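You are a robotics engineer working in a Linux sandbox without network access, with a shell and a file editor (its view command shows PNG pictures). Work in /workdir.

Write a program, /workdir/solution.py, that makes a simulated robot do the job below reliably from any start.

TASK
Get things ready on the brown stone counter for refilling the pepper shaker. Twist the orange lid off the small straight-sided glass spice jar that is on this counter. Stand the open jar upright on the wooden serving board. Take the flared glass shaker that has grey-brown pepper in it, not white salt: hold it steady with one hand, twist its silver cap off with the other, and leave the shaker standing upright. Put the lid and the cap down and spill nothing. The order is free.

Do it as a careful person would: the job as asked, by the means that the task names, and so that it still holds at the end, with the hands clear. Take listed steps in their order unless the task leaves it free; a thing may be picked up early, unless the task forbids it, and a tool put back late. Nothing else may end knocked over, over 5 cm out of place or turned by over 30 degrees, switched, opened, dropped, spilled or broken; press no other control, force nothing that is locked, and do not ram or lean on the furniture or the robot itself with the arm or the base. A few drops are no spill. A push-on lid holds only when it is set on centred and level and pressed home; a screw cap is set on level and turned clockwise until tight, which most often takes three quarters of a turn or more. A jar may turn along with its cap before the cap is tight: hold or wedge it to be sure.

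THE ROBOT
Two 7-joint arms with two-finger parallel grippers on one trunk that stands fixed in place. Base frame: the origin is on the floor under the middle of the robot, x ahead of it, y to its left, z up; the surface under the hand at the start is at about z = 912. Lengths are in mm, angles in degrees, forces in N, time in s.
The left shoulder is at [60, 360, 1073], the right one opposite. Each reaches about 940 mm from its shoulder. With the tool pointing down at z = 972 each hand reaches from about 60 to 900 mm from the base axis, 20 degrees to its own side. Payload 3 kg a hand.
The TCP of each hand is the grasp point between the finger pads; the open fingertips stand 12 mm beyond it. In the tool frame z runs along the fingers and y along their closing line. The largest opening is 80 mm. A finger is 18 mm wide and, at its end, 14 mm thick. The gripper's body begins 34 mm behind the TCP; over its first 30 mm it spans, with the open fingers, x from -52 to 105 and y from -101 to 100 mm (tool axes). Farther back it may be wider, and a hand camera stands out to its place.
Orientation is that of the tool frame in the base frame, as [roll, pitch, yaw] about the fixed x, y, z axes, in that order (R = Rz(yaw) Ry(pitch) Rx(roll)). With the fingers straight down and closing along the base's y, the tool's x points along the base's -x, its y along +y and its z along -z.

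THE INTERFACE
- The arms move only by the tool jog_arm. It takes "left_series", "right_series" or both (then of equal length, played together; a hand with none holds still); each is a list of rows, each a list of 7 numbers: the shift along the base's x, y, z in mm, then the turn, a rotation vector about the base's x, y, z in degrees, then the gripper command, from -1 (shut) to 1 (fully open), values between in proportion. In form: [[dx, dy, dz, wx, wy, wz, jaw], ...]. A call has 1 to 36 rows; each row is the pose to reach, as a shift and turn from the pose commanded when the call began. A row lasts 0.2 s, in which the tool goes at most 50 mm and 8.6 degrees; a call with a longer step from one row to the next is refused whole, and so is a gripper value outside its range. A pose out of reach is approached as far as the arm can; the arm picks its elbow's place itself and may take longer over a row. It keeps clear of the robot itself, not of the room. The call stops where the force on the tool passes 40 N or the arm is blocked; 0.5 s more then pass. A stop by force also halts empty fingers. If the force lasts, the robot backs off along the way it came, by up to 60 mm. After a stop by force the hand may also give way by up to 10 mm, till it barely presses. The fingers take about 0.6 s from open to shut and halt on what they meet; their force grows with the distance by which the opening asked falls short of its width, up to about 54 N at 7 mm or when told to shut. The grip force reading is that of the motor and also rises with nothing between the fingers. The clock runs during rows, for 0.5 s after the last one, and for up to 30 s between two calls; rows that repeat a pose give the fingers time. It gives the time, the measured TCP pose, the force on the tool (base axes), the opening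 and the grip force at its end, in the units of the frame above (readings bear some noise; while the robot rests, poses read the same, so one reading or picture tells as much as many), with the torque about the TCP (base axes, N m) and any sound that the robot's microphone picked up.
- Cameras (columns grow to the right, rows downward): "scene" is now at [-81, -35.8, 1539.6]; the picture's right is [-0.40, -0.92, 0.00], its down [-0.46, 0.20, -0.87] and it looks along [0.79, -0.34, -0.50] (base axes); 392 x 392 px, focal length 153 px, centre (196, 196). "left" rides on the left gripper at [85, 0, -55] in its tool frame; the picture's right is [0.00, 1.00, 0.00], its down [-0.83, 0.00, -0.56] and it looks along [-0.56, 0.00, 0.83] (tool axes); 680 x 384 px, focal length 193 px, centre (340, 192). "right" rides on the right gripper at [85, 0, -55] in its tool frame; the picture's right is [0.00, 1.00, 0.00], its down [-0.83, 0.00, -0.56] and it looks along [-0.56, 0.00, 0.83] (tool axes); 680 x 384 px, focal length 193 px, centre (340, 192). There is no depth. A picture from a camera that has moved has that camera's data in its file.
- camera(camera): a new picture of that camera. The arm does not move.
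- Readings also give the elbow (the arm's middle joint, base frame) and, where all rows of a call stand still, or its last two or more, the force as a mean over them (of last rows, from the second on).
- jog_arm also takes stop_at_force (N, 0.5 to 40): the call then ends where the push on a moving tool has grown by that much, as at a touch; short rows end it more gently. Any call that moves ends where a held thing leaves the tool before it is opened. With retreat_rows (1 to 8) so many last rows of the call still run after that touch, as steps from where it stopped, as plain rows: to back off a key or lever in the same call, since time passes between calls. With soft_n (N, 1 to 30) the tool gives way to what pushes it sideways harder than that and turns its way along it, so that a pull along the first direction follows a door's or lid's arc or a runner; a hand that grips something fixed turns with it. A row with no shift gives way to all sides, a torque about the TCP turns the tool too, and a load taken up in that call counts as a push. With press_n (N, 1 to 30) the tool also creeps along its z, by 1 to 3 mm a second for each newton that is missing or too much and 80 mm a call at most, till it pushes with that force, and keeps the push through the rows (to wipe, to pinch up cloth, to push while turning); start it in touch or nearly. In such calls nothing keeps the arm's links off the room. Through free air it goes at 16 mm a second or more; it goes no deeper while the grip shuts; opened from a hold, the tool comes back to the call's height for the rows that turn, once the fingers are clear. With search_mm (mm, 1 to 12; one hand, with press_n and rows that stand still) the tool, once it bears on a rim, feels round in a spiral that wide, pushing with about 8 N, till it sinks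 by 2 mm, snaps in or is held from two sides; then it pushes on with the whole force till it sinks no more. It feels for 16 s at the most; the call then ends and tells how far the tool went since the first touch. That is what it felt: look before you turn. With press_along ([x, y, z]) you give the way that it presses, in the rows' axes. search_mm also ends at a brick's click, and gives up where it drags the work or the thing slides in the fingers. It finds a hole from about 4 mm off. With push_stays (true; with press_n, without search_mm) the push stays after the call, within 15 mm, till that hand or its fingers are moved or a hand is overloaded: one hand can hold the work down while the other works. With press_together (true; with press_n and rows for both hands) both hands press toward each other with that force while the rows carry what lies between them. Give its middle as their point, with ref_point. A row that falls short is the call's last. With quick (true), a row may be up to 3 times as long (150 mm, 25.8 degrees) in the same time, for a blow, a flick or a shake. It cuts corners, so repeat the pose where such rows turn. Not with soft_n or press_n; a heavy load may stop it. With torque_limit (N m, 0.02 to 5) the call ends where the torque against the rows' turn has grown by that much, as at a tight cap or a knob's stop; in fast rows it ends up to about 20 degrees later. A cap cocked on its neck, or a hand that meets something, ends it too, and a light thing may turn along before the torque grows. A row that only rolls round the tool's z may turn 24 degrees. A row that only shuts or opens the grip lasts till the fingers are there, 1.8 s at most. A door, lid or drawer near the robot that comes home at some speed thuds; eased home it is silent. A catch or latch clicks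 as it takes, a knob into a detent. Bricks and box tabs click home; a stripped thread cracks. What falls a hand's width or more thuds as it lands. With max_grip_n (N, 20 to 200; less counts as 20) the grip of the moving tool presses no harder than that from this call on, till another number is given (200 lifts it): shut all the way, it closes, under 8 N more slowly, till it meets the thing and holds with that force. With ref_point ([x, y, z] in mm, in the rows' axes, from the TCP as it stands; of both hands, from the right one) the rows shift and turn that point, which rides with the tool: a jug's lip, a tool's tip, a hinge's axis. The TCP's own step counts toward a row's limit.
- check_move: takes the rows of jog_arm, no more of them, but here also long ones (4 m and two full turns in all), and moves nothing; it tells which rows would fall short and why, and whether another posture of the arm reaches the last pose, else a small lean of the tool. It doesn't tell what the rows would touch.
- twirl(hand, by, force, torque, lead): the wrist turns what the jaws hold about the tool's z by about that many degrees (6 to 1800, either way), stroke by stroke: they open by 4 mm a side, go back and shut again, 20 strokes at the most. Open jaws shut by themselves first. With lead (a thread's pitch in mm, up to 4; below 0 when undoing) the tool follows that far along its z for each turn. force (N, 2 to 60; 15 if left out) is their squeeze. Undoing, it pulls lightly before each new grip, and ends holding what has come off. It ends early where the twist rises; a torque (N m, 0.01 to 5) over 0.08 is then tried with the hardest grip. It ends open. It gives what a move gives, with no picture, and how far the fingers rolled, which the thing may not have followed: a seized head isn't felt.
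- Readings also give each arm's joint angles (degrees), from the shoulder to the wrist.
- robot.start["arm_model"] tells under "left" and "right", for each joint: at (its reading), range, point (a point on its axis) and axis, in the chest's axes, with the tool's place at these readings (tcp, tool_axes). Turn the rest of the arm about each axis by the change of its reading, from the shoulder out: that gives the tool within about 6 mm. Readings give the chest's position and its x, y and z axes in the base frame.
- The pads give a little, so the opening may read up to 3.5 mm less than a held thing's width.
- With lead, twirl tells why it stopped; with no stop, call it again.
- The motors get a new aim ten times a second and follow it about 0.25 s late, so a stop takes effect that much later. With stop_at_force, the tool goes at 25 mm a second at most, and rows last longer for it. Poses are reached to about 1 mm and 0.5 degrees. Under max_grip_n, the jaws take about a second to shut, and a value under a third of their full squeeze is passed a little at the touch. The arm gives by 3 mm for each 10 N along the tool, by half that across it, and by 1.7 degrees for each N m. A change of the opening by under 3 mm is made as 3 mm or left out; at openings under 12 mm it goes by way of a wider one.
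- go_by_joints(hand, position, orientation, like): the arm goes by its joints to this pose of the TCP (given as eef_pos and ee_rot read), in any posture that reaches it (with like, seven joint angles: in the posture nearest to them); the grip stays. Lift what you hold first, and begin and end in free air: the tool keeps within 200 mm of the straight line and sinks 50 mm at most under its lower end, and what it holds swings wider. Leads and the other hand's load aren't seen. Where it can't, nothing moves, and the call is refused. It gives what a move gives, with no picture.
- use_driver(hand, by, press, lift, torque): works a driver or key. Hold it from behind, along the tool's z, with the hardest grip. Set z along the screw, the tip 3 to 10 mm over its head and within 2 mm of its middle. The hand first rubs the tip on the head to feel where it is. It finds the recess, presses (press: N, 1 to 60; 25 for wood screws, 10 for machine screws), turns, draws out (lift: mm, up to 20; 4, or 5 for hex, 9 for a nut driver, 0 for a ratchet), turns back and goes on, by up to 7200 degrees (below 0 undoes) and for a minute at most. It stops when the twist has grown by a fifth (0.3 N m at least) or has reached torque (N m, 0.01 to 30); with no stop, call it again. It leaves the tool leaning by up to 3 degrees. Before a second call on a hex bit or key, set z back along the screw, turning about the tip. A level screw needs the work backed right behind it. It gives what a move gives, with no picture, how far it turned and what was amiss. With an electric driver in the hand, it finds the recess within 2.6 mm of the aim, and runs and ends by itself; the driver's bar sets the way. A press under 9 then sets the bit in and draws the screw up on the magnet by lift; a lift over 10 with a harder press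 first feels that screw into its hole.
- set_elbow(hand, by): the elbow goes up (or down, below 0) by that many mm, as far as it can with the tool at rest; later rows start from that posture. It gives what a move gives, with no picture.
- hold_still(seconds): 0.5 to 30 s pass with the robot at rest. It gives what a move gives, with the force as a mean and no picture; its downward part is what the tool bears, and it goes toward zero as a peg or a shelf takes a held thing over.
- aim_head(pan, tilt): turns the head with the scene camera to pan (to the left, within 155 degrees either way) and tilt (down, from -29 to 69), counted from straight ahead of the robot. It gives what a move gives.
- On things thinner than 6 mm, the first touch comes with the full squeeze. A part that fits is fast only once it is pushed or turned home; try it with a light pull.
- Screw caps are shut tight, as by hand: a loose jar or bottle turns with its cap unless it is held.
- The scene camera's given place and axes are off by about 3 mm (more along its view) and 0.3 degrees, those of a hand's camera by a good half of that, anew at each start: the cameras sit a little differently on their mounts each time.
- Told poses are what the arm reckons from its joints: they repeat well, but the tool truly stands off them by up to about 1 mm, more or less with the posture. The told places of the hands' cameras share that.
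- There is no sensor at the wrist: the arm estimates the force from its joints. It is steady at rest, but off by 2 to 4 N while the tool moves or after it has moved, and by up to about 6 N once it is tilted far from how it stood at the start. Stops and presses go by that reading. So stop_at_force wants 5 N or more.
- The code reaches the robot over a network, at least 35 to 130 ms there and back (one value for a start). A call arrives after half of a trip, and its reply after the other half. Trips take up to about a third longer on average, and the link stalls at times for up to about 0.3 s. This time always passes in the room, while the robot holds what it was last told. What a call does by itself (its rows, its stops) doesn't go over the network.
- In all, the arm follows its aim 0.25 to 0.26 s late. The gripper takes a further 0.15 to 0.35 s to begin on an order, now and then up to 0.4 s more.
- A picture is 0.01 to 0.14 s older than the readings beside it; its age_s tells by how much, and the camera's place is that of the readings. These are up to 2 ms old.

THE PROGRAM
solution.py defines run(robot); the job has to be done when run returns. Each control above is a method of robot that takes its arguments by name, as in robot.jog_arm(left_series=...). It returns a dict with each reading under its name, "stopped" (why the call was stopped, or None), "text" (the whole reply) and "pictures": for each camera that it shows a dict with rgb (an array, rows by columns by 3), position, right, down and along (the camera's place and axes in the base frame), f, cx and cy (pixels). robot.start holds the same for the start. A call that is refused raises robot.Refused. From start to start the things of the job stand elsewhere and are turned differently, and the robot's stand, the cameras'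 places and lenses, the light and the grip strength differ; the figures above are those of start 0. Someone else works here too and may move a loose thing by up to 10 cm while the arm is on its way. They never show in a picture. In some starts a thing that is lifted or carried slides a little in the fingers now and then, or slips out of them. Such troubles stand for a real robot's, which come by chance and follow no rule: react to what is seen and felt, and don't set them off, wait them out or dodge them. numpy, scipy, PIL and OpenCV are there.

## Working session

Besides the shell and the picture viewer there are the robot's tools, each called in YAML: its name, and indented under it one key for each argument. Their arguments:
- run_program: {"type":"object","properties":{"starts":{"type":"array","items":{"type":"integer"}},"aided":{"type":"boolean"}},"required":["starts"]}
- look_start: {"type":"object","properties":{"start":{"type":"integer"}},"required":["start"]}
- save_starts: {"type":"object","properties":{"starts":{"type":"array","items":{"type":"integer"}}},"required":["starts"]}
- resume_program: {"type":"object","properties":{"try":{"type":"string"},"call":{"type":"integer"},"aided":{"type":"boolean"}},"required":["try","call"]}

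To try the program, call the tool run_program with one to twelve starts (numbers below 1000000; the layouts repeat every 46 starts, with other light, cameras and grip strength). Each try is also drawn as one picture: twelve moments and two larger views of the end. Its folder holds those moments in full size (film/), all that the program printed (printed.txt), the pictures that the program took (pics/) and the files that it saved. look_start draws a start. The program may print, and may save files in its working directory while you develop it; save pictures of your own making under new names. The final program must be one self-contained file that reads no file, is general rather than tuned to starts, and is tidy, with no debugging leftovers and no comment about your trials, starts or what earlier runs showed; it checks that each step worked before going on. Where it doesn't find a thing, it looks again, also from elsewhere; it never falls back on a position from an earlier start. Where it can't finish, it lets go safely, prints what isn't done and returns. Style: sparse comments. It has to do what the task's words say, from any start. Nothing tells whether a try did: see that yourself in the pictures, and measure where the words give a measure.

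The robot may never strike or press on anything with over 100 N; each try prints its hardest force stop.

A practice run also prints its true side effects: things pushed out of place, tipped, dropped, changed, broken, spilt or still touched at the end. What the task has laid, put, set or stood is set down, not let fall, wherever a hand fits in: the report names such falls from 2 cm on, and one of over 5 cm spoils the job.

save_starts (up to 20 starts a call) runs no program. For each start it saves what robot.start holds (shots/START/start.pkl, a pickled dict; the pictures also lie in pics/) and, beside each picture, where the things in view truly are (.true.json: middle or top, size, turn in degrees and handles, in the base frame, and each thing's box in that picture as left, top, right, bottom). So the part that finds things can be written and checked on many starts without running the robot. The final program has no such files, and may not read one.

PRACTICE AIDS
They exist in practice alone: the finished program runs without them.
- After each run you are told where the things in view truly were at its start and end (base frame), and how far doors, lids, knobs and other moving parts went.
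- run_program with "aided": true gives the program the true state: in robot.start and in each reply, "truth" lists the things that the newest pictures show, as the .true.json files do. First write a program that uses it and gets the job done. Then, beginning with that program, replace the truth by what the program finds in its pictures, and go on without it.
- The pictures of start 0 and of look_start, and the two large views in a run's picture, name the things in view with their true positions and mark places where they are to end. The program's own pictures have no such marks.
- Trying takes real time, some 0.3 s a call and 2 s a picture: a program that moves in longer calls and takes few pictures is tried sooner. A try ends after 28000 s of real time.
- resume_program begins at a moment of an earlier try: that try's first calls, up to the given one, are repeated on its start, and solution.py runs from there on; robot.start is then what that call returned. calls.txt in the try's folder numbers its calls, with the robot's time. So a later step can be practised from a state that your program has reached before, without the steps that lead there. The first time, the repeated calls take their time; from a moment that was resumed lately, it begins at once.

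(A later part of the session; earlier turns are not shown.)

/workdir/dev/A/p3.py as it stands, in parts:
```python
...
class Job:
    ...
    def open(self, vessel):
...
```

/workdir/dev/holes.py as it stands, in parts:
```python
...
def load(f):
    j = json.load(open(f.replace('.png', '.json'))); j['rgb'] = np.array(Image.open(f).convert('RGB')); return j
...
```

run_program:
  starts: [153,156,157,158,159,164,175,177,180,181,183,218]
  aided: false

```text
start 153: the program ran to its end; ended at 473 s after 339 calls; force stops 0; side effects: none; picture: runs/032_start153/film.png
truly, at the start (base frame, mm): spice jar middle [431.0, -204.0, 962.0], turned 73.0 degrees; wooden serving board middle [626.0, -172.0, 922.0], turned -83.0 degrees; pepper shaker middle [487.0, -416.0, 961.0], turned 116.0 degrees; stone counter spray trigger middle [531.0, -578.0, 1123.0], turned to -0.0 degrees (shut 0.0, open 24.0); pepper shaker cap middle [487.0, -416.0, 1007.0], turned 116.0 degrees; lid middle [431.0, -204.0, 1006.0], turned 73.0 degrees; stone counter spray bottle middle [490.0, -583.0, 1034.0], turned -172.0 degrees; salt shaker cap middle [612.0, -256.0, 1027.0], turned -84.0 degrees; tealight middle [590.0, -131.0, 943.0], turned -14.0 degrees; glass tealight holder middle [590.0, -131.0, 945.0], turned -84.0 degrees; kettle whistle cap middle [750.0, 77.0, 1045.0], turned to -0.0 degrees (shut 0.0, open 70.0); tealight middle [644.0, -95.0, 944.0], turned -84.0 degrees; glass tealight holder middle [644.0, -95.0, 945.0], turned -84.0 degrees; salt shaker middle [612.0, -256.0, 981.0], turned -84.0 degrees; cream silicone spatula middle [815.0, -195.0, 1075.0], turned -147.0 degrees; steel whisk middle [852.0, -167.0, 1069.0], turned -155.0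 degrees
truly, at the end (base frame, mm): spice jar middle [589.0, -60.0, 982.0], turned 76.0 degrees; wooden serving board middle [626.0, -172.0, 922.0], turned -83.0 degrees; pepper shaker middle [484.0, -416.0, 961.0], turned 111.0 degrees; stone counter spray trigger middle [531.0, -578.0, 1123.0], turned to -0.0 degrees (shut 0.0, open 24.0); stone counter spray bottle middle [490.0, -583.0, 1034.0], turned -172.0 degrees; salt shaker cap middle [612.0, -256.0, 1027.0], turned -84.0 degrees; black serving spoon middle [808.0, -246.0, 1098.0], turned -169.0 degrees; pepper shaker cap middle [574.0, -470.0, 919.0], turned 44.0 degrees; lid middle [635.0, -395.0, 921.0], turned -29.0 degrees; salt shaker middle [612.0, -256.0, 981.0], turned -84.0 degrees; tealight middle [590.0, -131.0, 943.0], turned -14.0 degrees; glass tealight holder middle [590.0, -131.0, 945.0], turned -84.0 degrees; black nylon turner middle [841.0, -280.0, 1079.0], turned -155.0 degrees; grey turner middle [874.0, -287.0, 1086.0], turned -155.0 degrees; cream silicone spatula middle [815.0, -195.0, 1075.0], turned -147.0 degrees; wooden turner middle [897.0, -282.0, 1081.0], turned -155.0 degrees
truly, parts that move: stone counter spray trigger turns from 0 (shut) to 24 (open) degrees: -0 at the start, -0 to -0 on the way, -0 at the end; kettle whistle cap turns from 0 (shut) to 70 (open) degrees: -0 at the start, -0 to -0 on the way, -0 at the end; top counter drawer slides from 0 (shut) to 420 (open) mm: 0 at the start, 0 to 0 on the way, 0 at the end
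Done: both are open, and the jar stands on the board.

start 156: the program ran to its end; ended at 487 s after 341 calls; force stops 0; side effects: none; picture: runs/032_start156/film.png
truly, at the start (base frame, mm): spice jar middle [576.0, -43.0, 962.0], turned -56.0 degrees; wooden serving board middle [692.0, -334.0, 922.0], turned 87.0 degrees; pepper shaker middle [448.0, -497.0, 961.0], turned -13.0 degrees; pepper shaker cap middle [448.0, -497.0, 1007.0], turned -13.0 degrees; lid middle [576.0, -43.0, 1006.0], turned -56.0 degrees; stone counter spray trigger middle [581.0, -578.0, 1123.0], turned to -0.0 degrees (shut 0.0, open 24.0); stone counter spray bottle middle [540.0, -583.0, 1034.0], turned -172.0 degrees; blue sponge middle [379.0, -697.0, 991.0]; blue sponge middle [359.0, -708.0, 961.0]; clear plastic tub middle [355.0, -700.0, 962.0], turned -88.0 degrees; blue sponge middle [375.0, -694.0, 931.0]; kettle whistle cap middle [800.0, 77.0, 1045.0], turned to -0.0 degrees (shut 0.0, open 70.0); tealight middle [660.0, -406.0, 944.0], turned 85.0 degrees; glass tealight holder middle [660.0, -406.0, 945.0], turned 85.0 degrees; salt shaker cap middle [721.0, -254.0, 1027.0], turned 85.0 degrees
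truly, at the end (base frame, mm): spice jar middle [658.0, -306.0, 982.0], turned -26.0 degrees; wooden serving board middle [692.0, -334.0, 922.0], turned 86.0 degrees; pepper shaker middle [484.0, -469.0, 961.0], turned -53.0 degrees; stone counter spray trigger middle [581.0, -578.0, 1123.0], turned to -0.0 degrees (shut 0.0, open 24.0); stone counter spray bottle middle [540.0, -583.0, 1034.0], turned -172.0 degrees; tealight middle [660.0, -406.0, 944.0], turned 85.0 degrees; glass tealight holder middle [660.0, -406.0, 945.0], turned 85.0 degrees; salt shaker cap middle [721.0, -254.0, 1027.0], turned 85.0 degrees; tealight middle [720.0, -381.0, 943.0], turned 155.0 degrees; glass tealight holder middle [720.0, -381.0, 945.0], turned 85.0 degrees; black serving spoon middle [905.0, -290.0, 1098.0], turned -169.0 degrees; salt shaker middle [721.0, -254.0, 981.0], turned 85.0 degrees; lid middle [601.0, -115.0, 921.0], turned -92.0 degrees; black nylon turner middle [938.0, -324.0, 1079.0], turned -155.0 degrees; cream silicone spatula middle [912.0, -239.0, 1075.0], turned -147.0 degrees; grey turner middle [971.0, -331.0, 1086.0], turned -155.0 degrees
truly, parts that move: stone counter spray trigger turns from 0 (shut) to 24 (open) degrees: -0 at the start, -0 to -0 on the way, -0 at the end; kettle whistle cap turns from 0 (shut) to 70 (open) degrees: -0 at the start, -0 to -0 on the way, -0 at the end; right front knob turns from 0 (shut) to 300 (open) degrees: 0 at the start, 0 to 0 on the way, 0 at the end; right rear knob turns from 0 (shut) to 300 (open) degrees: 0 at the start, 0 to 0 on the way, 0 at the end; top counter drawer slides from 0 (shut) to 420 (open) mm: 0 at the start, 0 to 0 on the way, 0 at the end
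Done: both are open, and the jar stands on the board.

start 157: the program ran to its end; ended at 506 s after 340 calls; force stops 0; side effects: none; picture: runs/032_start157/film.png
truly, at the start (base frame, mm): spice jar middle [459.0, -84.0, 962.0], turned -115.0 degrees; wooden serving board middle [702.0, -220.0, 922.0], turned -89.0 degrees; pepper shaker middle [416.0, -473.0, 961.0], turned -10.0 degrees; lid middle [459.0, -84.0, 1006.0], turned -115.0 degrees; stone counter spray trigger middle [531.0, -578.0, 1123.0], turned to -0.0 degrees (shut 0.0, open 24.0); pepper shaker cap middle [416.0, -473.0, 1007.0], turned -10.0 degrees; kettle whistle cap middle [750.0, 77.0, 1045.0], turned to -0.0 degrees (shut 0.0, open 70.0); stone counter spray bottle middle [490.0, -583.0, 1034.0], turned -172.0 degrees; tealight middle [670.0, -176.0, 943.0], turned -20.0 degrees; glass tealight holder middle [670.0, -176.0, 945.0], turned -90.0 degrees; blue sponge middle [329.0, -697.0, 991.0]; kettle lid middle [750.0, 200.0, 1062.0], turned -90.0 degrees; tealight middle [728.0, -145.0, 944.0], turned -90.0 degrees; salt shaker cap middle [680.0, -302.0, 1027.0], turned -90.0 degrees; cream silicone spatula middle [823.0, -195.0, 1075.0], turned -147.0 degrees; glass tealight holder middle [728.0, -145.0, 945.0], turned -90.0 degrees
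truly, at the end (base frame, mm): spice jar middle [649.0, -110.0, 982.0], turned -113.0 degrees; wooden serving board middle [702.0, -220.0, 922.0], turned -89.0 degrees; pepper shaker middle [429.0, -470.0, 961.0], turned -32.0 degrees; stone counter spray trigger middle [531.0, -578.0, 1123.0], turned to -0.0 degrees (shut 0.0, open 24.0); salt shaker cap middle [680.0, -302.0, 1027.0], turned -90.0 degrees; stone counter spray bottle middle [490.0, -583.0, 1034.0], turned -172.0 degrees; pepper shaker cap middle [555.0, -450.0, 919.0], turned -57.0 degrees; black serving spoon middle [816.0, -246.0, 1098.0], turned -169.0 degrees; salt shaker middle [680.0, -302.0, 981.0], turned -90.0 degrees; lid middle [560.0, -370.0, 921.0], turned 118.0 degrees; black nylon turner middle [849.0, -280.0, 1079.0], turned -155.0 degrees; grey turner middle [882.0, -287.0, 1086.0], turned -155.0 degrees; cream silicone spatula middle [823.0, -195.0, 1075.0], turned -147.0 degrees; wooden turner middle [905.0, -282.0, 1081.0], turned -155.0 degrees; tealight middle [670.0, -176.0, 943.0], turned -20.0 degrees; glass tealight holder middle [670.0, -176.0, 945.0], turned -90.0 degrees
truly, parts that move: stone counter spray trigger turns from 0 (shut) to 24 (open) degrees: -0 at the start, -0 to -0 on the way, -0 at the end; kettle whistle cap turns from 0 (shut) to 70 (open) degrees: -0 at the start, -0 to -0 on the way, -0 at the end; pepper mill top turns from 0 (shut) to 360 (open) degrees: 0 at the start, 0 to 0 on the way, 0 at the end; top counter drawer slides from 0 (shut) to 420 (open) mm: 0 at the start, 0 to 0 on the way, 0 at the end; cookbook back half turns from 172 (shut) to 0 (open) degrees: -0 at the start, -0 to -0 on the way, -0 at the end; right page weight turns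 from 0 (shut) to 250 (open) degrees: -0 at the start, -0 to -0 on the way, -0 at the end
Done: both are open, and the jar stands on the board.

start 158: the program ran to its end; ended at 488 s after 342 calls; force stops 0; side effects: none; picture: runs/032_start158/film.png
truly, at the start (base frame, mm): spice jar middle [572.0, -117.0, 962.0], turned -73.0 degrees; wooden serving board middle [741.0, -192.0, 922.0], turned -89.0 degrees; pepper shaker middle [550.0, -423.0, 961.0], turned -123.0 degrees; stone counter spray trigger middle [531.0, -578.0, 1123.0], turned to -0.0 degrees (shut 0.0, open 24.0); lid middle [572.0, -117.0, 1006.0], turned -73.0 degrees; stone counter spray bottle middle [490.0, -583.0, 1034.0], turned -172.0 degrees; pepper shaker cap middle [550.0, -423.0, 1007.0], turned -123.0 degrees; kettle whistle cap middle [750.0, 77.0, 1045.0], turned to -0.0 degrees (shut 0.0, open 70.0); tealight middle [709.0, -148.0, 943.0], turned -20.0 degrees; cream silicone spatula middle [862.0, -167.0, 1075.0], turned -147.0 degrees; blue sponge middle [329.0, -697.0, 991.0]; glass tealight holder middle [709.0, -148.0, 945.0], turned -90.0 degrees; salt shaker cap middle [719.0, -274.0, 1027.0], turned -90.0 degrees; black serving spoon middle [855.0, -218.0, 1098.0], turned -169.0 degrees; steel whisk middle [899.0, -139.0, 1069.0], turned -155.0 degrees; kettle lid middle [750.0, 200.0, 1062.0], turned -90.0 degrees
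truly, at the end (base frame, mm): spice jar middle [695.0, -84.0, 982.0], turned -73.0 degrees; wooden serving board middle [741.0, -192.0, 922.0], turned -89.0 degrees; pepper shaker middle [550.0, -426.0, 961.0], turned -123.0 degrees; stone counter spray trigger middle [531.0, -578.0, 1123.0], turned to -0.0 degrees (shut 0.0, open 24.0); stone counter spray bottle middle [490.0, -583.0, 1034.0], turned -172.0 degrees; salt shaker cap middle [719.0, -274.0, 1027.0], turned -90.0 degrees; pepper shaker cap middle [640.0, -415.0, 919.0], turned -177.0 degrees; lid middle [431.0, -474.0, 921.0], turned 84.0 degrees; salt shaker middle [719.0, -274.0, 981.0], turned -90.0 degrees; black serving spoon middle [855.0, -218.0, 1098.0], turned -169.0 degrees; black nylon turner middle [888.0, -252.0, 1079.0], turned -155.0 degrees; grey turner middle [921.0, -259.0, 1086.0], turned -155.0 degrees; pepper mill top middle [926.0, -610.0, 1040.0], turned to 0.0 degrees (shut 0.0, open 360.0); cream silicone spatula middle [862.0, -167.0, 1075.0], turned -147.0 degrees; blue sponge middle [329.0, -697.0, 991.0]; wooden turner middle [944.0, -254.0, 1081.0], turned -155.0 degrees
truly, parts that move: stone counter spray trigger turns from 0 (shut) to 24 (open) degrees: -0 at the start, -0 to -0 on the way, -0 at the end; kettle whistle cap turns from 0 (shut) to 70 (open) degrees: -0 at the start, -0 to -0 on the way, -0 at the end; pepper mill top turns from 0 (shut) to 360 (open) degrees: 0 at the start, 0 to 0 on the way, 0 at the end; top counter drawer slides from 0 (shut) to 420 (open) mm: 0 at the start, 0 to 0 on the way, 0 at the end; cookbook back half turns from 172 (shut) to 0 (open) degrees: -0 at the start, -0 to -0 on the way, -0 at the end
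Done: both are open, and the jar stands on the board.

start 159: the program ran to its end; ended at 445 s after 337 calls; force stops 0; side effects: none; picture: runs/032_start159/film.png
truly, at the start (base frame, mm): spice jar middle [433.0, -256.0, 962.0], turned -110.0 degrees; wooden serving board middle [647.0, -357.0, 922.0], turned -97.0 degrees; pepper shaker middle [451.0, -356.0, 961.0], turned -84.0 degrees; stone counter spray trigger middle [531.0, -578.0, 1123.0], turned to -0.0 degrees (shut 0.0, open 24.0); stone counter spray bottle middle [490.0, -583.0, 1034.0], turned -172.0 degrees; pepper shaker cap middle [451.0, -356.0, 1007.0], turned -84.0 degrees; salt shaker cap middle [614.0, -435.0, 1027.0], turned -98.0 degrees; salt shaker middle [614.0, -435.0, 981.0], turned -98.0 degrees; lid middle [433.0, -256.0, 1006.0], turned -110.0 degrees; blue sponge middle [329.0, -697.0, 991.0]; kettle whistle cap middle [750.0, 77.0, 1045.0], turned to -0.0 degrees (shut 0.0, open 70.0); blue sponge middle [309.0, -708.0, 961.0]; tealight middle [622.0, -309.0, 943.0], turned -28.0 degrees; clear plastic tub middle [305.0, -700.0, 962.0], turned -88.0 degrees; glass tealight holder middle [622.0, -309.0, 945.0], turned -98.0 degrees; kettle lid middle [750.0, 200.0, 1062.0], turned -90.0 degrees
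truly, at the end (base frame, mm): spice jar middle [616.0, -240.0, 982.0], turned -104.0 degrees; wooden serving board middle [647.0, -357.0, 922.0], turned -97.0 degrees; pepper shaker middle [496.0, -325.0, 961.0], turned -82.0 degrees; stone counter spray trigger middle [531.0, -578.0, 1123.0], turned to -0.0 degrees (shut 0.0, open 24.0); salt shaker cap middle [614.0, -435.0, 1027.0], turned -98.0 degrees; salt shaker middle [614.0, -435.0, 981.0], turned -98.0 degrees; stone counter spray bottle middle [490.0, -583.0, 1034.0], turned -172.0 degrees; pepper shaker cap middle [435.0, -425.0, 919.0], turned 179.0 degrees; black serving spoon middle [855.0, -318.0, 1098.0], turned -169.0 degrees; lid middle [554.0, -124.0, 921.0], turned -153.0 degrees; tealight middle [622.0, -309.0, 943.0], turned -28.0 degrees; glass tealight holder middle [622.0, -309.0, 945.0], turned -98.0 degrees; tealight middle [683.0, -286.0, 944.0], turned -98.0 degrees; glass tealight holder middle [683.0, -286.0, 945.0], turned -98.0 degrees; cream silicone spatula middle [862.0, -267.0, 1075.0], turned -147.0 degrees; black nylon turner middle [888.0, -352.0, 1079.0], turned -155.0 degrees
truly, parts that move: stone counter spray trigger turns from 0 (shut) to 24 (open) degrees: -0 at the start, -0 to -0 on the way, -0 at the end; kettle whistle cap turns from 0 (shut) to 70 (open) degrees: -0 at the start, -0 to -0 on the way, -0 at the end; top counter drawer slides from 0 (shut) to 420 (open) mm: 0 at the start, 0 to 0 on the way, 0 at the end; right front knob turns from 0 (shut) to 300 (open) degrees: 0 at the start, 0 to 0 on the way, 0 at the end; right rear knob turns from 0 (shut) to 300 (open) degrees: 0 at the start, 0 to 0 on the way, 0 at the end; cookbook back half turns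 from 172 (shut) to 0 (open) degrees: -0 at the start, -0 to -0 on the way, -0 at the end
Done: both are open, and the jar stands on the board.

start 164: the program ran to its end; ended at 502 s after 339 calls; force stops 0; side effects: none; picture: runs/032_start164/film.png
truly, at the start (base frame, mm): spice jar middle [660.0, -72.0, 962.0], turned -120.0 degrees; wooden serving board middle [791.0, -179.0, 922.0], turned -89.0 degrees; pepper shaker middle [622.0, -268.0, 961.0], turned 122.0 degrees; stone counter spray trigger middle [581.0, -578.0, 1123.0], turned to -0.0 degrees (shut 0.0, open 24.0); lid middle [660.0, -72.0, 1006.0], turned -120.0 degrees; pepper shaker cap middle [622.0, -268.0, 1007.0], turned 122.0 degrees; stone counter spray bottle middle [540.0, -584.0, 1034.0], turned -172.0 degrees; kettle whistle cap middle [800.0, 77.0, 1045.0], turned to -0.0 degrees (shut 0.0, open 70.0); kettle lid middle [800.0, 200.0, 1062.0], turned -90.0 degrees; stovetop kettle middle [800.0, 182.0, 1050.0], turned -90.0 degrees
truly, at the end (base frame, mm): spice jar middle [744.0, -65.0, 982.0], turned -135.0 degrees; wooden serving board middle [791.0, -179.0, 922.0], turned -89.0 degrees; pepper shaker middle [624.0, -270.0, 961.0], turned 121.0 degrees; stone counter spray trigger middle [581.0, -578.0, 1123.0], turned to -0.0 degrees (shut 0.0, open 24.0); stone counter spray bottle middle [540.0, -584.0, 1034.0], turned -172.0 degrees; salt shaker cap middle [769.0, -261.0, 1027.0], turned -90.0 degrees; pepper shaker cap middle [541.0, -370.0, 919.0], turned 87.0 degrees; lid middle [486.0, -432.0, 921.0], turned 144.0 degrees; salt shaker middle [769.0, -261.0, 981.0], turned -90.0 degrees; black serving spoon middle [905.0, -205.0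, 1098.0], turned -169.0 degrees; black nylon turner middle [938.0, -239.0, 1079.0], turned -155.0 degrees; pepper mill top middle [976.0, -610.0, 1040.0], turned to 0.0 degrees (shut 0.0, open 360.0); blue sponge middle [379.0, -697.0, 991.0]; grey turner middle [971.0, -246.0, 1086.0], turned -155.0 degrees; cream silicone spatula middle [912.0, -154.0, 1075.0], turned -147.0 degrees; wooden turner middle [994.0, -241.0, 1081.0], turned -155.0 degrees
truly, parts that move: stone counter spray trigger turns from 0 (shut) to 24 (open) degrees: -0 at the start, -0 to -0 on the way, -0 at the end; kettle whistle cap turns from 0 (shut) to 70 (open) degrees: -0 at the start, -0 to -0 on the way, -0 at the end; pepper mill top turns from 0 (shut) to 360 (open) degrees: 0 at the start, 0 to 0 on the way, 0 at the end; top counter drawer slides from 0 (shut) to 420 (open) mm: 0 at the start, 0 to 0 on the way, 0 at the end
Done: both are open, and the jar stands on the board.

start 175: the program ran to its end; ended at 478 s after 342 calls; force stops 0; side effects: none; picture: runs/032_start175/film.png
truly, at the start (base frame, mm): spice jar middle [429.0, -36.0, 962.0], turned -4.0 degrees; wooden serving board middle [741.0, -255.0, 922.0], turned -89.0 degrees; pepper shaker middle [541.0, -401.0, 961.0], turned 119.0 degrees; stone counter spray trigger middle [531.0, -578.0, 1123.0], turned to -0.0 degrees (shut 0.0, open 24.0); stone counter spray bottle middle [490.0, -583.0, 1034.0], turned -172.0 degrees; lid middle [429.0, -36.0, 1006.0], turned -4.0 degrees; pepper shaker cap middle [541.0, -401.0, 1007.0], turned 119.0 degrees; blue sponge middle [329.0, -697.0, 991.0]; blue sponge middle [309.0, -708.0, 961.0]; clear plastic tub middle [305.0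, -700.0, 962.0], turned -88.0 degrees; blue sponge middle [325.0, -694.0, 931.0]; kettle whistle cap middle [750.0, 77.0, 1045.0], turned to -0.0 degrees (shut 0.0, open 70.0); salt shaker cap middle [719.0, -337.0, 1027.0], turned -90.0 degrees; paper towel roll middle [398.0, -910.0, 1082.0], turned -90.0 degrees; kettle lid middle [750.0, 200.0, 1062.0], turned -90.0 degrees; salt shaker middle [719.0, -337.0, 981.0], turned -90.0 degrees
truly, at the end (base frame, mm): spice jar middle [694.0, -150.0, 982.0], turned -2.0 degrees; wooden serving board middle [741.0, -255.0, 922.0], turned -89.0 degrees; pepper shaker middle [541.0, -405.0, 961.0], turned 111.0 degrees; stone counter spray trigger middle [531.0, -578.0, 1123.0], turned to -0.0 degrees (shut 0.0, open 24.0); salt shaker cap middle [719.0, -337.0, 1027.0], turned -90.0 degrees; stone counter spray bottle middle [490.0, -583.0, 1034.0], turned -172.0 degrees; lid middle [540.0, -70.0, 921.0], turned -41.0 degrees; salt shaker middle [719.0, -337.0, 981.0], turned -90.0 degrees; pepper shaker cap middle [429.0, -456.0, 919.0], turned 1.0 degrees; black serving spoon middle [855.0, -281.0, 1098.0], turned -169.0 degrees; black nylon turner middle [888.0, -315.0, 1079.0], turned -155.0 degrees; cream silicone spatula middle [861.0, -230.0, 1075.0], turned -147.0 degrees; grey turner middle [921.0, -322.0, 1086.0], turned -155.0 degrees; tealight middle [709.0, -211.0, 943.0], turned -20.0 degrees; glass tealight holder middle [709.0, -211.0, 945.0], turned -90.0 degrees; wooden turner middle [944.0, -317.0, 1081.0], turned -155.0 degrees
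truly, parts that move: stone counter spray trigger turns from 0 (shut) to 24 (open) degrees: -0 at the start, -0 to -0 on the way, -0 at the end; kettle whistle cap turns from 0 (shut) to 70 (open) degrees: -0 at the start, -0 to -0 on the way, -0 at the end; pepper mill top turns from 0 (shut) to 360 (open) degrees: 0 at the start, 0 to 0 on the way, 0 at the end; right front knob turns from 0 (shut) to 300 (open) degrees: 0 at the start, 0 to 0 on the way, 0 at the end; top counter drawer slides from 0 (shut) to 420 (open) mm: 0 at the start, 0 to 0 on the way, 0 at the end; cookbook back half turns from 172 (shut) to 0 (open) degrees: -0 at the start, -0 to -0 on the way, -0 at the end
Done: both are open, and the jar stands on the board.

start 177: the program ran to its end; ended at 488 s after 342 calls; force stops 0; side effects: none; picture: runs/032_start177/film.png
truly, at the start (base frame, mm): spice jar middle [616.0, -65.0, 962.0], turned -91.0 degrees; wooden serving board middle [745.0, -202.0, 922.0], turned 96.0 degrees; pepper shaker middle [643.0, -416.0, 961.0], turned -40.0 degrees; lid middle [616.0, -65.0, 1006.0], turned -91.0 degrees; stone counter spray trigger middle [631.0, -578.0, 1123.0], turned to -0.0 degrees (shut 0.0, open 24.0); pepper shaker cap middle [643.0, -416.0, 1007.0], turned -40.0 degrees; stone counter spray bottle middle [590.0, -583.0, 1034.0], turned -172.0 degrees; blue sponge middle [429.0, -697.0, 991.0]; salt shaker cap middle [761.0, -119.0, 1027.0], turned 94.0 degrees; blue sponge middle [409.0, -708.0, 961.0]; clear plastic tub middle [405.0, -700.0, 962.0], turned -88.0 degrees; blue sponge middle [425.0, -694.0, 931.0]; kettle whistle cap middle [850.0, 77.0, 1045.0], turned to -0.0 degrees (shut 0.0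, open 70.0)
truly, at the end (base frame, mm): spice jar middle [709.0, -199.0, 982.0], turned -55.0 degrees; wooden serving board middle [745.0, -202.0, 922.0], turned 96.0 degrees; pepper shaker middle [634.0, -412.0, 961.0], turned -46.0 degrees; stone counter spray trigger middle [631.0, -578.0, 1123.0], turned to -0.0 degrees (shut 0.0, open 24.0); stone counter spray bottle middle [590.0, -583.0, 1034.0], turned -172.0 degrees; pepper shaker cap middle [724.0, -425.0, 919.0], turned -93.0 degrees; black serving spoon middle [955.0, -287.0, 1098.0], turned -169.0 degrees; tealight middle [724.0, -279.0, 944.0], turned 94.0 degrees; glass tealight holder middle [724.0, -279.0, 945.0], turned 94.0 degrees; lid middle [525.0, -466.0, 921.0], turned 156.0 degrees; black nylon turner middle [988.0, -321.0, 1079.0], turned -155.0 degrees; tealight middle [780.0, -244.0, 943.0], turned 164.0 degrees; glass tealight holder middle [780.0, -244.0, 945.0], turned 94.0 degrees; cream silicone spatula middle [962.0, -236.0, 1075.0], turned -147.0 degrees; grey turner middle [1021.0, -328.0, 1086.0], turned -155.0 degrees; salt shaker cap middle [761.0, -119.0, 1027.0], turned 94.0 degrees
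truly, parts that move: stone counter spray trigger turns from 0 (shut) to 24 (open) degrees: -0 at the start, -0 to -0 on the way, -0 at the end; kettle whistle cap turns from 0 (shut) to 70 (open) degrees: -0 at the start, -0 to -0 on the way, -0 at the end; right front knob turns from 0 (shut) to 300 (open) degrees: 0 at the start, 0 to 0 on the way, 0 at the end; top counter drawer slides from 0 (shut) to 420 (open) mm: 0 at the start, 0 to 0 on the way, 0 at the end
Done: both are open, and the jar stands on the board.

start 180: the program ran to its end; ended at 508 s after 362 calls; force stops 0; side effects: none; picture: runs/032_start180/film.png
truly, at the start (base frame, mm): spice jar middle [474.0, -231.0, 962.0], turned -8.0 degrees; wooden serving board middle [791.0, -238.0, 922.0], turned -89.0 degrees; pepper shaker middle [509.0, -525.0, 961.0], turned -28.0 degrees; stone counter spray trigger middle [581.0, -628.0, 1123.0], turned to -0.0 degrees (shut 0.0, open 24.0); pepper shaker cap middle [509.0, -525.0, 1007.0], turned -28.0 degrees; stone counter spray bottle middle [540.0, -634.0, 1034.0], turned -172.0 degrees; lid middle [474.0, -231.0, 1006.0], turned -8.0 degrees; blue sponge middle [379.0, -747.0, 991.0]; blue sponge middle [359.0, -758.0, 961.0]; clear plastic tub middle [355.0, -750.0, 962.0], turned -88.0 degrees; blue sponge middle [375.0, -744.0, 931.0]; kettle whistle cap middle [800.0, 27.0, 1045.0], turned to -0.0 degrees (shut 0.0, open 70.0); kettle lid middle [800.0, 150.0, 1062.0], turned -90.0 degrees; stovetop kettle middle [800.0, 132.0, 1050.0], turned -90.0 degrees; tealight middle [759.0, -194.0, 943.0], turned -20.0 degrees; glass tealight holder middle [759.0, -194.0, 945.0], turned -90.0 degrees
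truly, at the end (base frame, mm): spice jar middle [744.0, -130.0, 982.0], turned -13.0 degrees; wooden serving board middle [791.0, -238.0, 922.0], turned -89.0 degrees; pepper shaker middle [510.0, -508.0, 961.0], turned -68.0 degrees; stone counter spray trigger middle [581.0, -628.0, 1123.0], turned to -0.0 degrees (shut 0.0, open 24.0); stone counter spray bottle middle [540.0, -634.0, 1034.0], turned -172.0 degrees; salt shaker cap middle [769.0, -320.0, 1027.0], turned -90.0 degrees; pepper shaker cap middle [629.0, -479.0, 919.0], turned 90.0 degrees; lid middle [645.0, -391.0, 921.0], turned -122.0 degrees; salt shaker middle [769.0, -320.0, 981.0], turned -90.0 degrees; black serving spoon middle [905.0, -264.0, 1098.0], turned -169.0 degrees; black nylon turner middle [938.0, -298.0, 1079.0], turned -155.0 degrees; blue sponge middle [379.0, -747.0, 991.0]; pepper mill top middle [976.0, -660.0, 1040.0], turned to 0.0 degrees (shut 0.0, open 360.0); grey turner middle [971.0, -305.0, 1086.0], turned -155.0 degrees; cream silicone spatula middle [912.0, -213.0, 1075.0], turned -147.0 degrees; wooden turner middle [994.0, -300.0, 1081.0], turned -155.0 degrees
truly, parts that move: stone counter spray trigger turns from 0 (shut) to 24 (open) degrees: -0 at the start, -0 to -0 on the way, -0 at the end; kettle whistle cap turns from 0 (shut) to 70 (open) degrees: -0 at the start, -0 to -0 on the way, -0 at the end; pepper mill top turns from 0 (shut) to 360 (open) degrees: 0 at the start, 0 to 0 on the way, 0 at the end; right front knob turns from 0 (shut) to 300 (open) degrees: 0 at the start, 0 to 0 on the way, 0 at the end; top counter drawer slides from 0 (shut) to 420 (open) mm: 0 at the start, 0 to 0 on the way, 0 at the end
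Done: both are open, and the jar stands on the board.

start 181: the program ran to its end; ended at 457 s after 339 calls; force stops 0; side effects: none; picture: runs/032_start181/film.png
truly, at the start (base frame, mm): spice jar middle [522.0, -40.0, 962.0], turned 80.0 degrees; wooden serving board middle [691.0, -267.0, 922.0], turned -89.0 degrees; pepper shaker middle [430.0, -375.0, 961.0], turned -147.0 degrees; stone counter spray trigger middle [481.0, -578.0, 1123.0], turned to -0.0 degrees (shut 0.0, open 24.0); pepper shaker cap middle [430.0, -375.0, 1007.0], turned -147.0 degrees; stone counter spray bottle middle [440.0, -583.0, 1034.0], turned -172.0 degrees; lid middle [522.0, -40.0, 1006.0], turned 80.0 degrees; kettle whistle cap middle [700.0, 77.0, 1045.0], turned to -0.0 degrees (shut 0.0, open 70.0); kettle lid middle [700.0, 200.0, 1062.0], turned -90.0 degrees; blue sponge middle [279.0, -697.0, 991.0]; salt shaker cap middle [669.0, -349.0, 1027.0], turned -90.0 degrees; stovetop kettle middle [700.0, 182.0, 1050.0], turned -90.0 degrees; blue sponge middle [259.0, -708.0, 961.0]; right front knob middle [877.0, 51.0, 1127.0], turned to 0.0 degrees (shut 0.0, open 300.0); clear plastic tub middle [255.0, -700.0, 962.0], turned -88.0 degrees; blue sponge middle [275.0, -694.0, 931.0]
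truly, at the end (base frame, mm): spice jar middle [639.0, -154.0, 982.0], turned 65.0 degrees; wooden serving board middle [691.0, -267.0, 922.0], turned -89.0 degrees; pepper shaker middle [444.0, -340.0, 961.0], turned -148.0 degrees; stone counter spray trigger middle [481.0, -578.0, 1123.0], turned to -0.0 degrees (shut 0.0, open 24.0); salt shaker cap middle [669.0, -349.0, 1027.0], turned -90.0 degrees; stone counter spray bottle middle [440.0, -583.0, 1034.0], turned -172.0 degrees; lid middle [505.0, -76.0, 921.0], turned -35.0 degrees; salt shaker middle [669.0, -349.0, 981.0], turned -90.0 degrees; pepper shaker cap middle [495.0, -410.0, 919.0], turned 156.0 degrees; black serving spoon middle [805.0, -293.0, 1098.0], turned -169.0 degrees; black nylon turner middle [838.0, -327.0, 1079.0], turned -155.0 degrees; cream silicone spatula middle [811.0, -242.0, 1075.0], turned -147.0 degrees; grey turner middle [871.0, -334.0, 1086.0], turned -155.0 degrees; tealight middle [659.0, -223.0, 943.0], turned -20.0 degrees; glass tealight holder middle [659.0, -223.0, 945.0], turned -90.0 degrees; top counter drawer middle [592.0, -239.0, 747.0], slid to 0.0 (shut 0.0, open 420.0)
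truly, parts that move: stone counter spray trigger turns from 0 (shut) to 24 (open) degrees: -0 at the start, -0 to -0 on the way, -0 at the end; kettle whistle cap turns from 0 (shut) to 70 (open) degrees: -0 at the start, -0 to -0 on the way, -0 at the end; right front knob turns from 0 (shut) to 300 (open) degrees: 0 at the start, 0 to 0 on the way, 0 at the end; right rear knob turns from 0 (shut) to 300 (open) degrees: 0 at the start, 0 to 0 on the way, 0 at the end; top counter drawer slides from 0 (shut) to 420 (open) mm: 0 at the start, 0 to 0 on the way, 0 at the end; right page weight turns from 0 (shut) to 250 (open) degrees: -0 at the start, -0 to -0 on the way, -0 at the end; cookbook back half turns from 172 (shut) to 0 (open) degrees: -0 at the start, -0 to -0 on the way, -0 at the end
Done: both are open, and the jar stands on the board.

start 183: the program ran to its end; ended at 495 s after 356 calls; force stops 0; side effects: none; picture: runs/032_start183/film.png
truly, at the start (base frame, mm): spice jar middle [486.0, -124.0, 962.0], turned 106.0 degrees; wooden serving board middle [791.0, -306.0, 922.0], turned -89.0 degrees; pepper shaker middle [620.0, -372.0, 961.0], turned -35.0 degrees; stone counter spray trigger middle [581.0, -628.0, 1123.0], turned to -0.0 degrees (shut 0.0, open 24.0); stone counter spray bottle middle [540.0, -634.0, 1034.0], turned -172.0 degrees; lid middle [486.0, -124.0, 1006.0], turned 106.0 degrees; blue sponge middle [379.0, -747.0, 991.0]; pepper shaker cap middle [620.0, -372.0, 1007.0], turned -35.0 degrees; blue sponge middle [359.0, -758.0, 961.0]; clear plastic tub middle [355.0, -750.0, 962.0], turned -88.0 degrees; kettle whistle cap middle [800.0, 27.0, 1045.0], turned to -0.0 degrees (shut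 0.0, open 70.0); blue sponge middle [375.0, -744.0, 931.0]; kettle lid middle [800.0, 150.0, 1062.0], turned -90.0 degrees
truly, at the end (base frame, mm): spice jar middle [749.0, -205.0, 982.0], turned 105.0 degrees; wooden serving board middle [791.0, -306.0, 922.0], turned -89.0 degrees; pepper shaker middle [619.0, -376.0, 961.0], turned -35.0 degrees; stone counter spray trigger middle [581.0, -628.0, 1123.0], turned to -0.0 degrees (shut 0.0, open 24.0); salt shaker cap middle [769.0, -388.0, 1027.0], turned -90.0 degrees; stone counter spray bottle middle [540.0, -634.0, 1034.0], turned -172.0 degrees; salt shaker middle [769.0, -388.0, 981.0], turned -90.0 degrees; black serving spoon middle [905.0, -332.0, 1098.0], turned -169.0 degrees; pepper shaker cap middle [544.0, -450.0, 919.0], turned -86.0 degrees; black nylon turner middle [938.0, -366.0, 1079.0], turned -155.0 degrees; cream silicone spatula middle [911.0, -281.0, 1075.0], turned -147.0 degrees; grey turner middle [971.0, -373.0, 1086.0], turned -155.0 degrees; tealight middle [759.0, -262.0, 943.0], turned -20.0 degrees; glass tealight holder middle [759.0, -262.0, 945.0], turned -90.0 degrees; wooden turner middle [994.0, -368.0, 1081.0], turned -155.0 degrees; steel whisk middle [949.0, -253.0, 1069.0], turned -155.0 degrees
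truly, parts that move: stone counter spray trigger turns from 0 (shut) to 24 (open) degrees: -0 at the start, -0 to -0 on the way, -0 at the end; kettle whistle cap turns from 0 (shut) to 70 (open) degrees: -0 at the start, -0 to -0 on the way, -0 at the end; pepper mill top turns from 0 (shut) to 360 (open) degrees: 0 at the start, 0 to 0 on the way, 0 at the end; right front knob turns from 0 (shut) to 300 (open) degrees: 0 at the start, 0 to 0 on the way, 0 at the end; right rear knob turns from 0 (shut) to 300 (open) degrees: 0 at the start, 0 to 0 on the way, 0 at the end; top counter drawer slides from 0 (shut) to 420 (open) mm: 0 at the start, 0 to 0 on the way, 0 at the end
Done: both are open, and the jar stands on the board.

start 218: the program ran to its end; ended at 502 s after 352 calls; force stops 0; side effects: none; picture: runs/032_start218/film.png
truly, at the start (base frame, mm): spice jar middle [579.0, -396.0, 962.0], turned 107.0 degrees; wooden serving board middle [618.0, -164.0, 922.0], turned -15.0 degrees; pepper shaker middle [640.0, -550.0, 961.0], turned -10.0 degrees; stone counter spray trigger middle [531.0, -578.0, 1123.0], turned to -0.0 degrees (shut 0.0, open 24.0); stone counter spray bottle middle [490.0, -583.0, 1034.0], turned -172.0 degrees; blue sponge middle [329.0, -697.0, 991.0]; kettle whistle cap middle [750.0, 77.0, 1045.0], turned to -0.0 degrees (shut 0.0, open 70.0); lid middle [579.0, -396.0, 1006.0], turned 107.0 degrees; blue sponge middle [309.0, -708.0, 961.0]; clear plastic tub middle [305.0, -700.0, 962.0], turned -88.0 degrees; salt shaker cap middle [690.0, -209.0, 1027.0], turned -17.0 degrees; blue sponge middle [325.0, -694.0, 931.0]; tealight middle [554.0, -117.0, 944.0], turned -17.0 degrees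; pepper shaker cap middle [640.0, -550.0, 1007.0], turned -10.0 degrees; glass tealight holder middle [554.0, -117.0, 945.0], turned -17.0 degrees; tealight middle [567.0, -182.0, 943.0], turned 53.0 degrees
truly, at the end (base frame, mm): spice jar middle [504.0, -169.0, 982.0], turned 107.0 degrees; wooden serving board middle [618.0, -164.0, 922.0], turned -15.0 degrees; pepper shaker middle [639.0, -534.0, 961.0], turned -10.0 degrees; stone counter spray trigger middle [531.0, -578.0, 1123.0], turned to -0.0 degrees (shut 0.0, open 24.0); stone counter spray bottle middle [490.0, -583.0, 1034.0], turned -172.0 degrees; black serving spoon middle [855.0, -298.0, 1098.0], turned -169.0 degrees; tealight middle [554.0, -117.0, 944.0], turned -17.0 degrees; glass tealight holder middle [554.0, -117.0, 945.0], turned -17.0 degrees; tealight middle [567.0, -182.0, 943.0], turned 53.0 degrees; glass tealight holder middle [567.0, -182.0, 945.0], turned -17.0 degrees; salt shaker cap middle [690.0, -209.0, 1027.0], turned -17.0 degrees; pepper shaker cap middle [741.0, -436.0, 919.0], turned -46.0 degrees; lid middle [710.0, -346.0, 921.0], turned -6.0 degrees; black nylon turner middle [888.0, -332.0, 1079.0], turned -155.0 degrees; cream silicone spatula middle [861.0, -247.0, 1075.0], turned -147.0 degrees; salt shaker middle [690.0, -209.0, 981.0], turned -17.0 degrees
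truly, parts that move: stone counter spray trigger turns from 0 (shut) to 24 (open) degrees: -0 at the start, -0 to -0 on the way, -0 at the end; kettle whistle cap turns from 0 (shut) to 70 (open) degrees: -0 at the start, -0 to -0 on the way, -0 at the end; right front knob turns from 0 (shut) to 300 (open) degrees: 0 at the start, 0 to 0 on the way, 0 at the end; top counter drawer slides from 0 (shut) to 420 (open) mm: 0 at the start, 0 to 0 on the way, 0 at the end; cookbook back half turns from 172 (shut) to 0 (open) degrees: -0 at the start, -0 to -0 on the way, -0 at the end; pepper mill top turns from 0 (shut) to 360 (open) degrees: 0 at the start, 0 to 0 on the way, 0 at the end; right page weight turns from 0 (shut) to 250 (open) degrees: -0 at the start, -0 to -0 on the way, -0 at the end
Done: both are open, and the jar stands on the board.
```

```bash
cd /workdir; python - <<'E'
import numpy as np
R={153:((589,-60),(626,-172),-83),156:((658,-306),(692,-334),86),157:((649,-110),(702,-220),-89),158:((695,-84),(741,-192),-89),
159:((616,-240),(647,-357),-97),164:((744,-65),(791,-179),-89),175:((694,-150),(741,-255),-89),177:((709,-199),(745,-202),96),
180:((744,-130),(791,-238),-89),181:((639,-154),(691,-267),-89),183:((749,-205),(791,-306),-89),218:((504,-169),(618,-164),-15)}
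for k,(j,b,a) in R.items():
    a=np.radians(a); d=np.subtract(j,b); u=d@[np.cos(a),np.sin(a)]; v=d@[-np.sin(a),np.cos(a)]
    print(k, 'foot inside edge by', round(min(145-abs(u),81-abs(v))-21.5,1))
E
cat runs/032_start*/printed.txt | sort | uniq -c; ls runs/032_start156/film; ls runs/032_start156/pics | tail -30; cmp solution.py runs/032_start156/solution.py && echo same
```

```text
153 foot inside edge by 7.8
156 foot inside edge by 23.6
157 foot inside edge by 8.4
158 foot inside edge by 14.7
159 foot inside edge by 11.2
164 foot inside edge by 8.7
175 foot inside edge by 14.3
177 foot inside edge by 24.0
180 foot inside edge by 14.4
181 foot inside edge by 9.5
183 foot inside edge by 19.3
218 foot inside edge by 14.7
     12 Done: both are open, and the jar stands on the board.
00_0s.png
01_25s.png
02_42s.png
03_73s.png
04_99s.png
05_138s.png
06_166s.png
07_215s.png
08_268s.png
09_343s.png
10_407s.png
11_487s.png
352_right.json
352_right.png
354_right.json
354_right.png
356_right.json
356_right.png
358_right.json
358_right.png
360_right.json
360_right.png
362_right.json
362_right.png
365_right.json
365_right.png
367_right.json
367_right.png
369_right.json
369_right.png
371_right.json
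371_right.png
373_right.json
373_right.png
375_right.json
375_right.png
377_right.json
377_right.png
379_right.json
379_right.png
381_right.json
381_right.png
same
```

View /workdir/runs/032_start156/film.png

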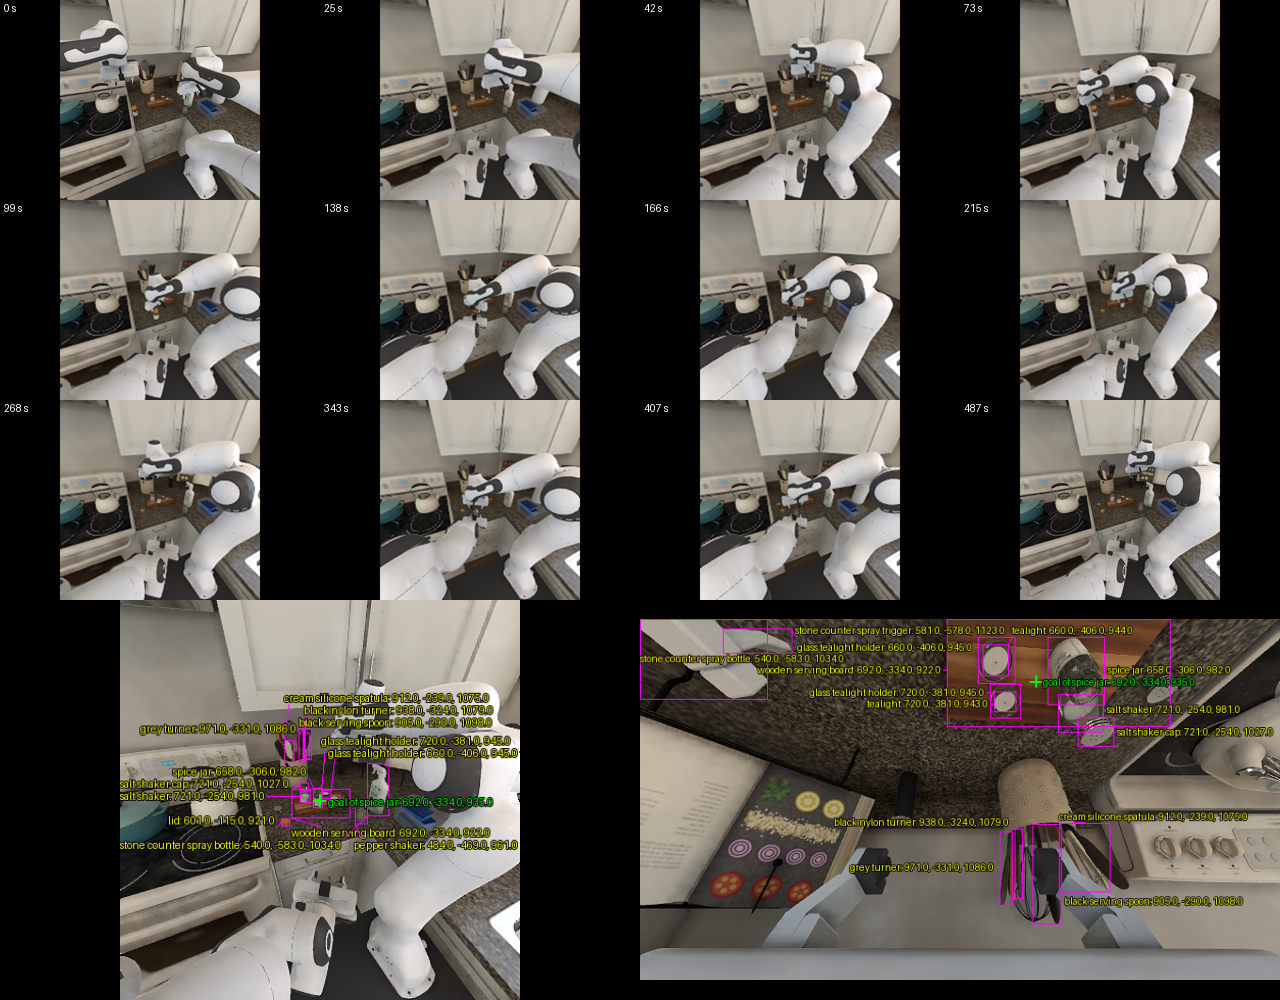

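```bash
cd /workdir; python - <<'E'
import json,glob,numpy as np
from PIL import Image
fs=sorted(glob.glob('runs/032_start156/pics/*_right.json'))[-30:]
for f in fs:
    d=json.load(open(f)); print(f[-14:], np.round(d.get('position',[0,0,0])) if 'position' in d else list(d))
E
```

```text
319_right.json [ 330. -216. 1284.]
321_right.json [ 330. -264. 1285.]
325_right.json [ 330. -313. 1285.]
327_right.json [ 330. -361. 1286.]
329_right.json [ 330. -409. 1285.]
331_right.json [ 329. -457. 1284.]
333_right.json [ 330. -505. 1285.]
335_right.json [ 330. -553. 1285.]
337_right.json [ 330. -600. 1285.]
339_right.json [ 329. -649. 1285.]
341_right.json [ 329. -697. 1285.]
344_right.json [ 504. -456. 1285.]
346_right.json [ 504. -408. 1285.]
348_right.json [ 504. -361. 1285.]
350_right.json [ 504. -312. 1285.]
352_right.json [ 504. -265. 1285.]
354_right.json [ 504. -217. 1285.]
356_right.json [ 504. -169. 1285.]
358_right.json [ 504. -121. 1285.]
360_right.json [ 504.  -72. 1286.]
362_right.json [ 504.  -25. 1285.]
365_right.json [ 537.  -73. 1254.]
367_right.json [ 537. -121. 1254.]
369_right.json [ 537. -169. 1255.]
371_right.json [ 537. -216. 1254.]
373_right.json [ 537. -265. 1254.]
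375_right.json [ 537. -313. 1254.]
377_right.json [ 537. -361. 1254.]
379_right.json [ 537. -409. 1254.]
381_right.json [ 537. -457. 1254.]
```

```bash
cd /workdir; python - <<'E'
import json,glob,numpy as np
from PIL import Image, ImageDraw
tiles=[]
for s in [153,156,157,158,159,164,175,177,180,181,183,218]:
    fs=sorted(glob.glob(f'runs/032_start{s}/pics/*_right.json'))[-22:]
    best=min((f for f in fs if abs(json.load(open(f))['position'][2]-1285)<5), key=lambda f:(abs(json.load(open(f))['position'][1]+320)-0.5*json.load(open(f))['position'][0]))
    im=Image.open(best[:-5]+'.png').convert('RGB').crop((110,30,570,330)); ImageDraw.Draw(im).text((4,4),str(s),fill=(255,255,0)); tiles.append(im)
W,H=tiles[0].size
m=Image.new('RGB',(3*W,4*H))
for k,t in enumerate(tiles): m.paste(t,((k%3)*W,(k//3)*H))
m.save('dev/final_ends.png')
Image.open('runs/032_start156/pics/329_right.png').resize((1360,768),Image.LANCZOS).save('dev/end156.png')
E
```

```text
(no output)
```

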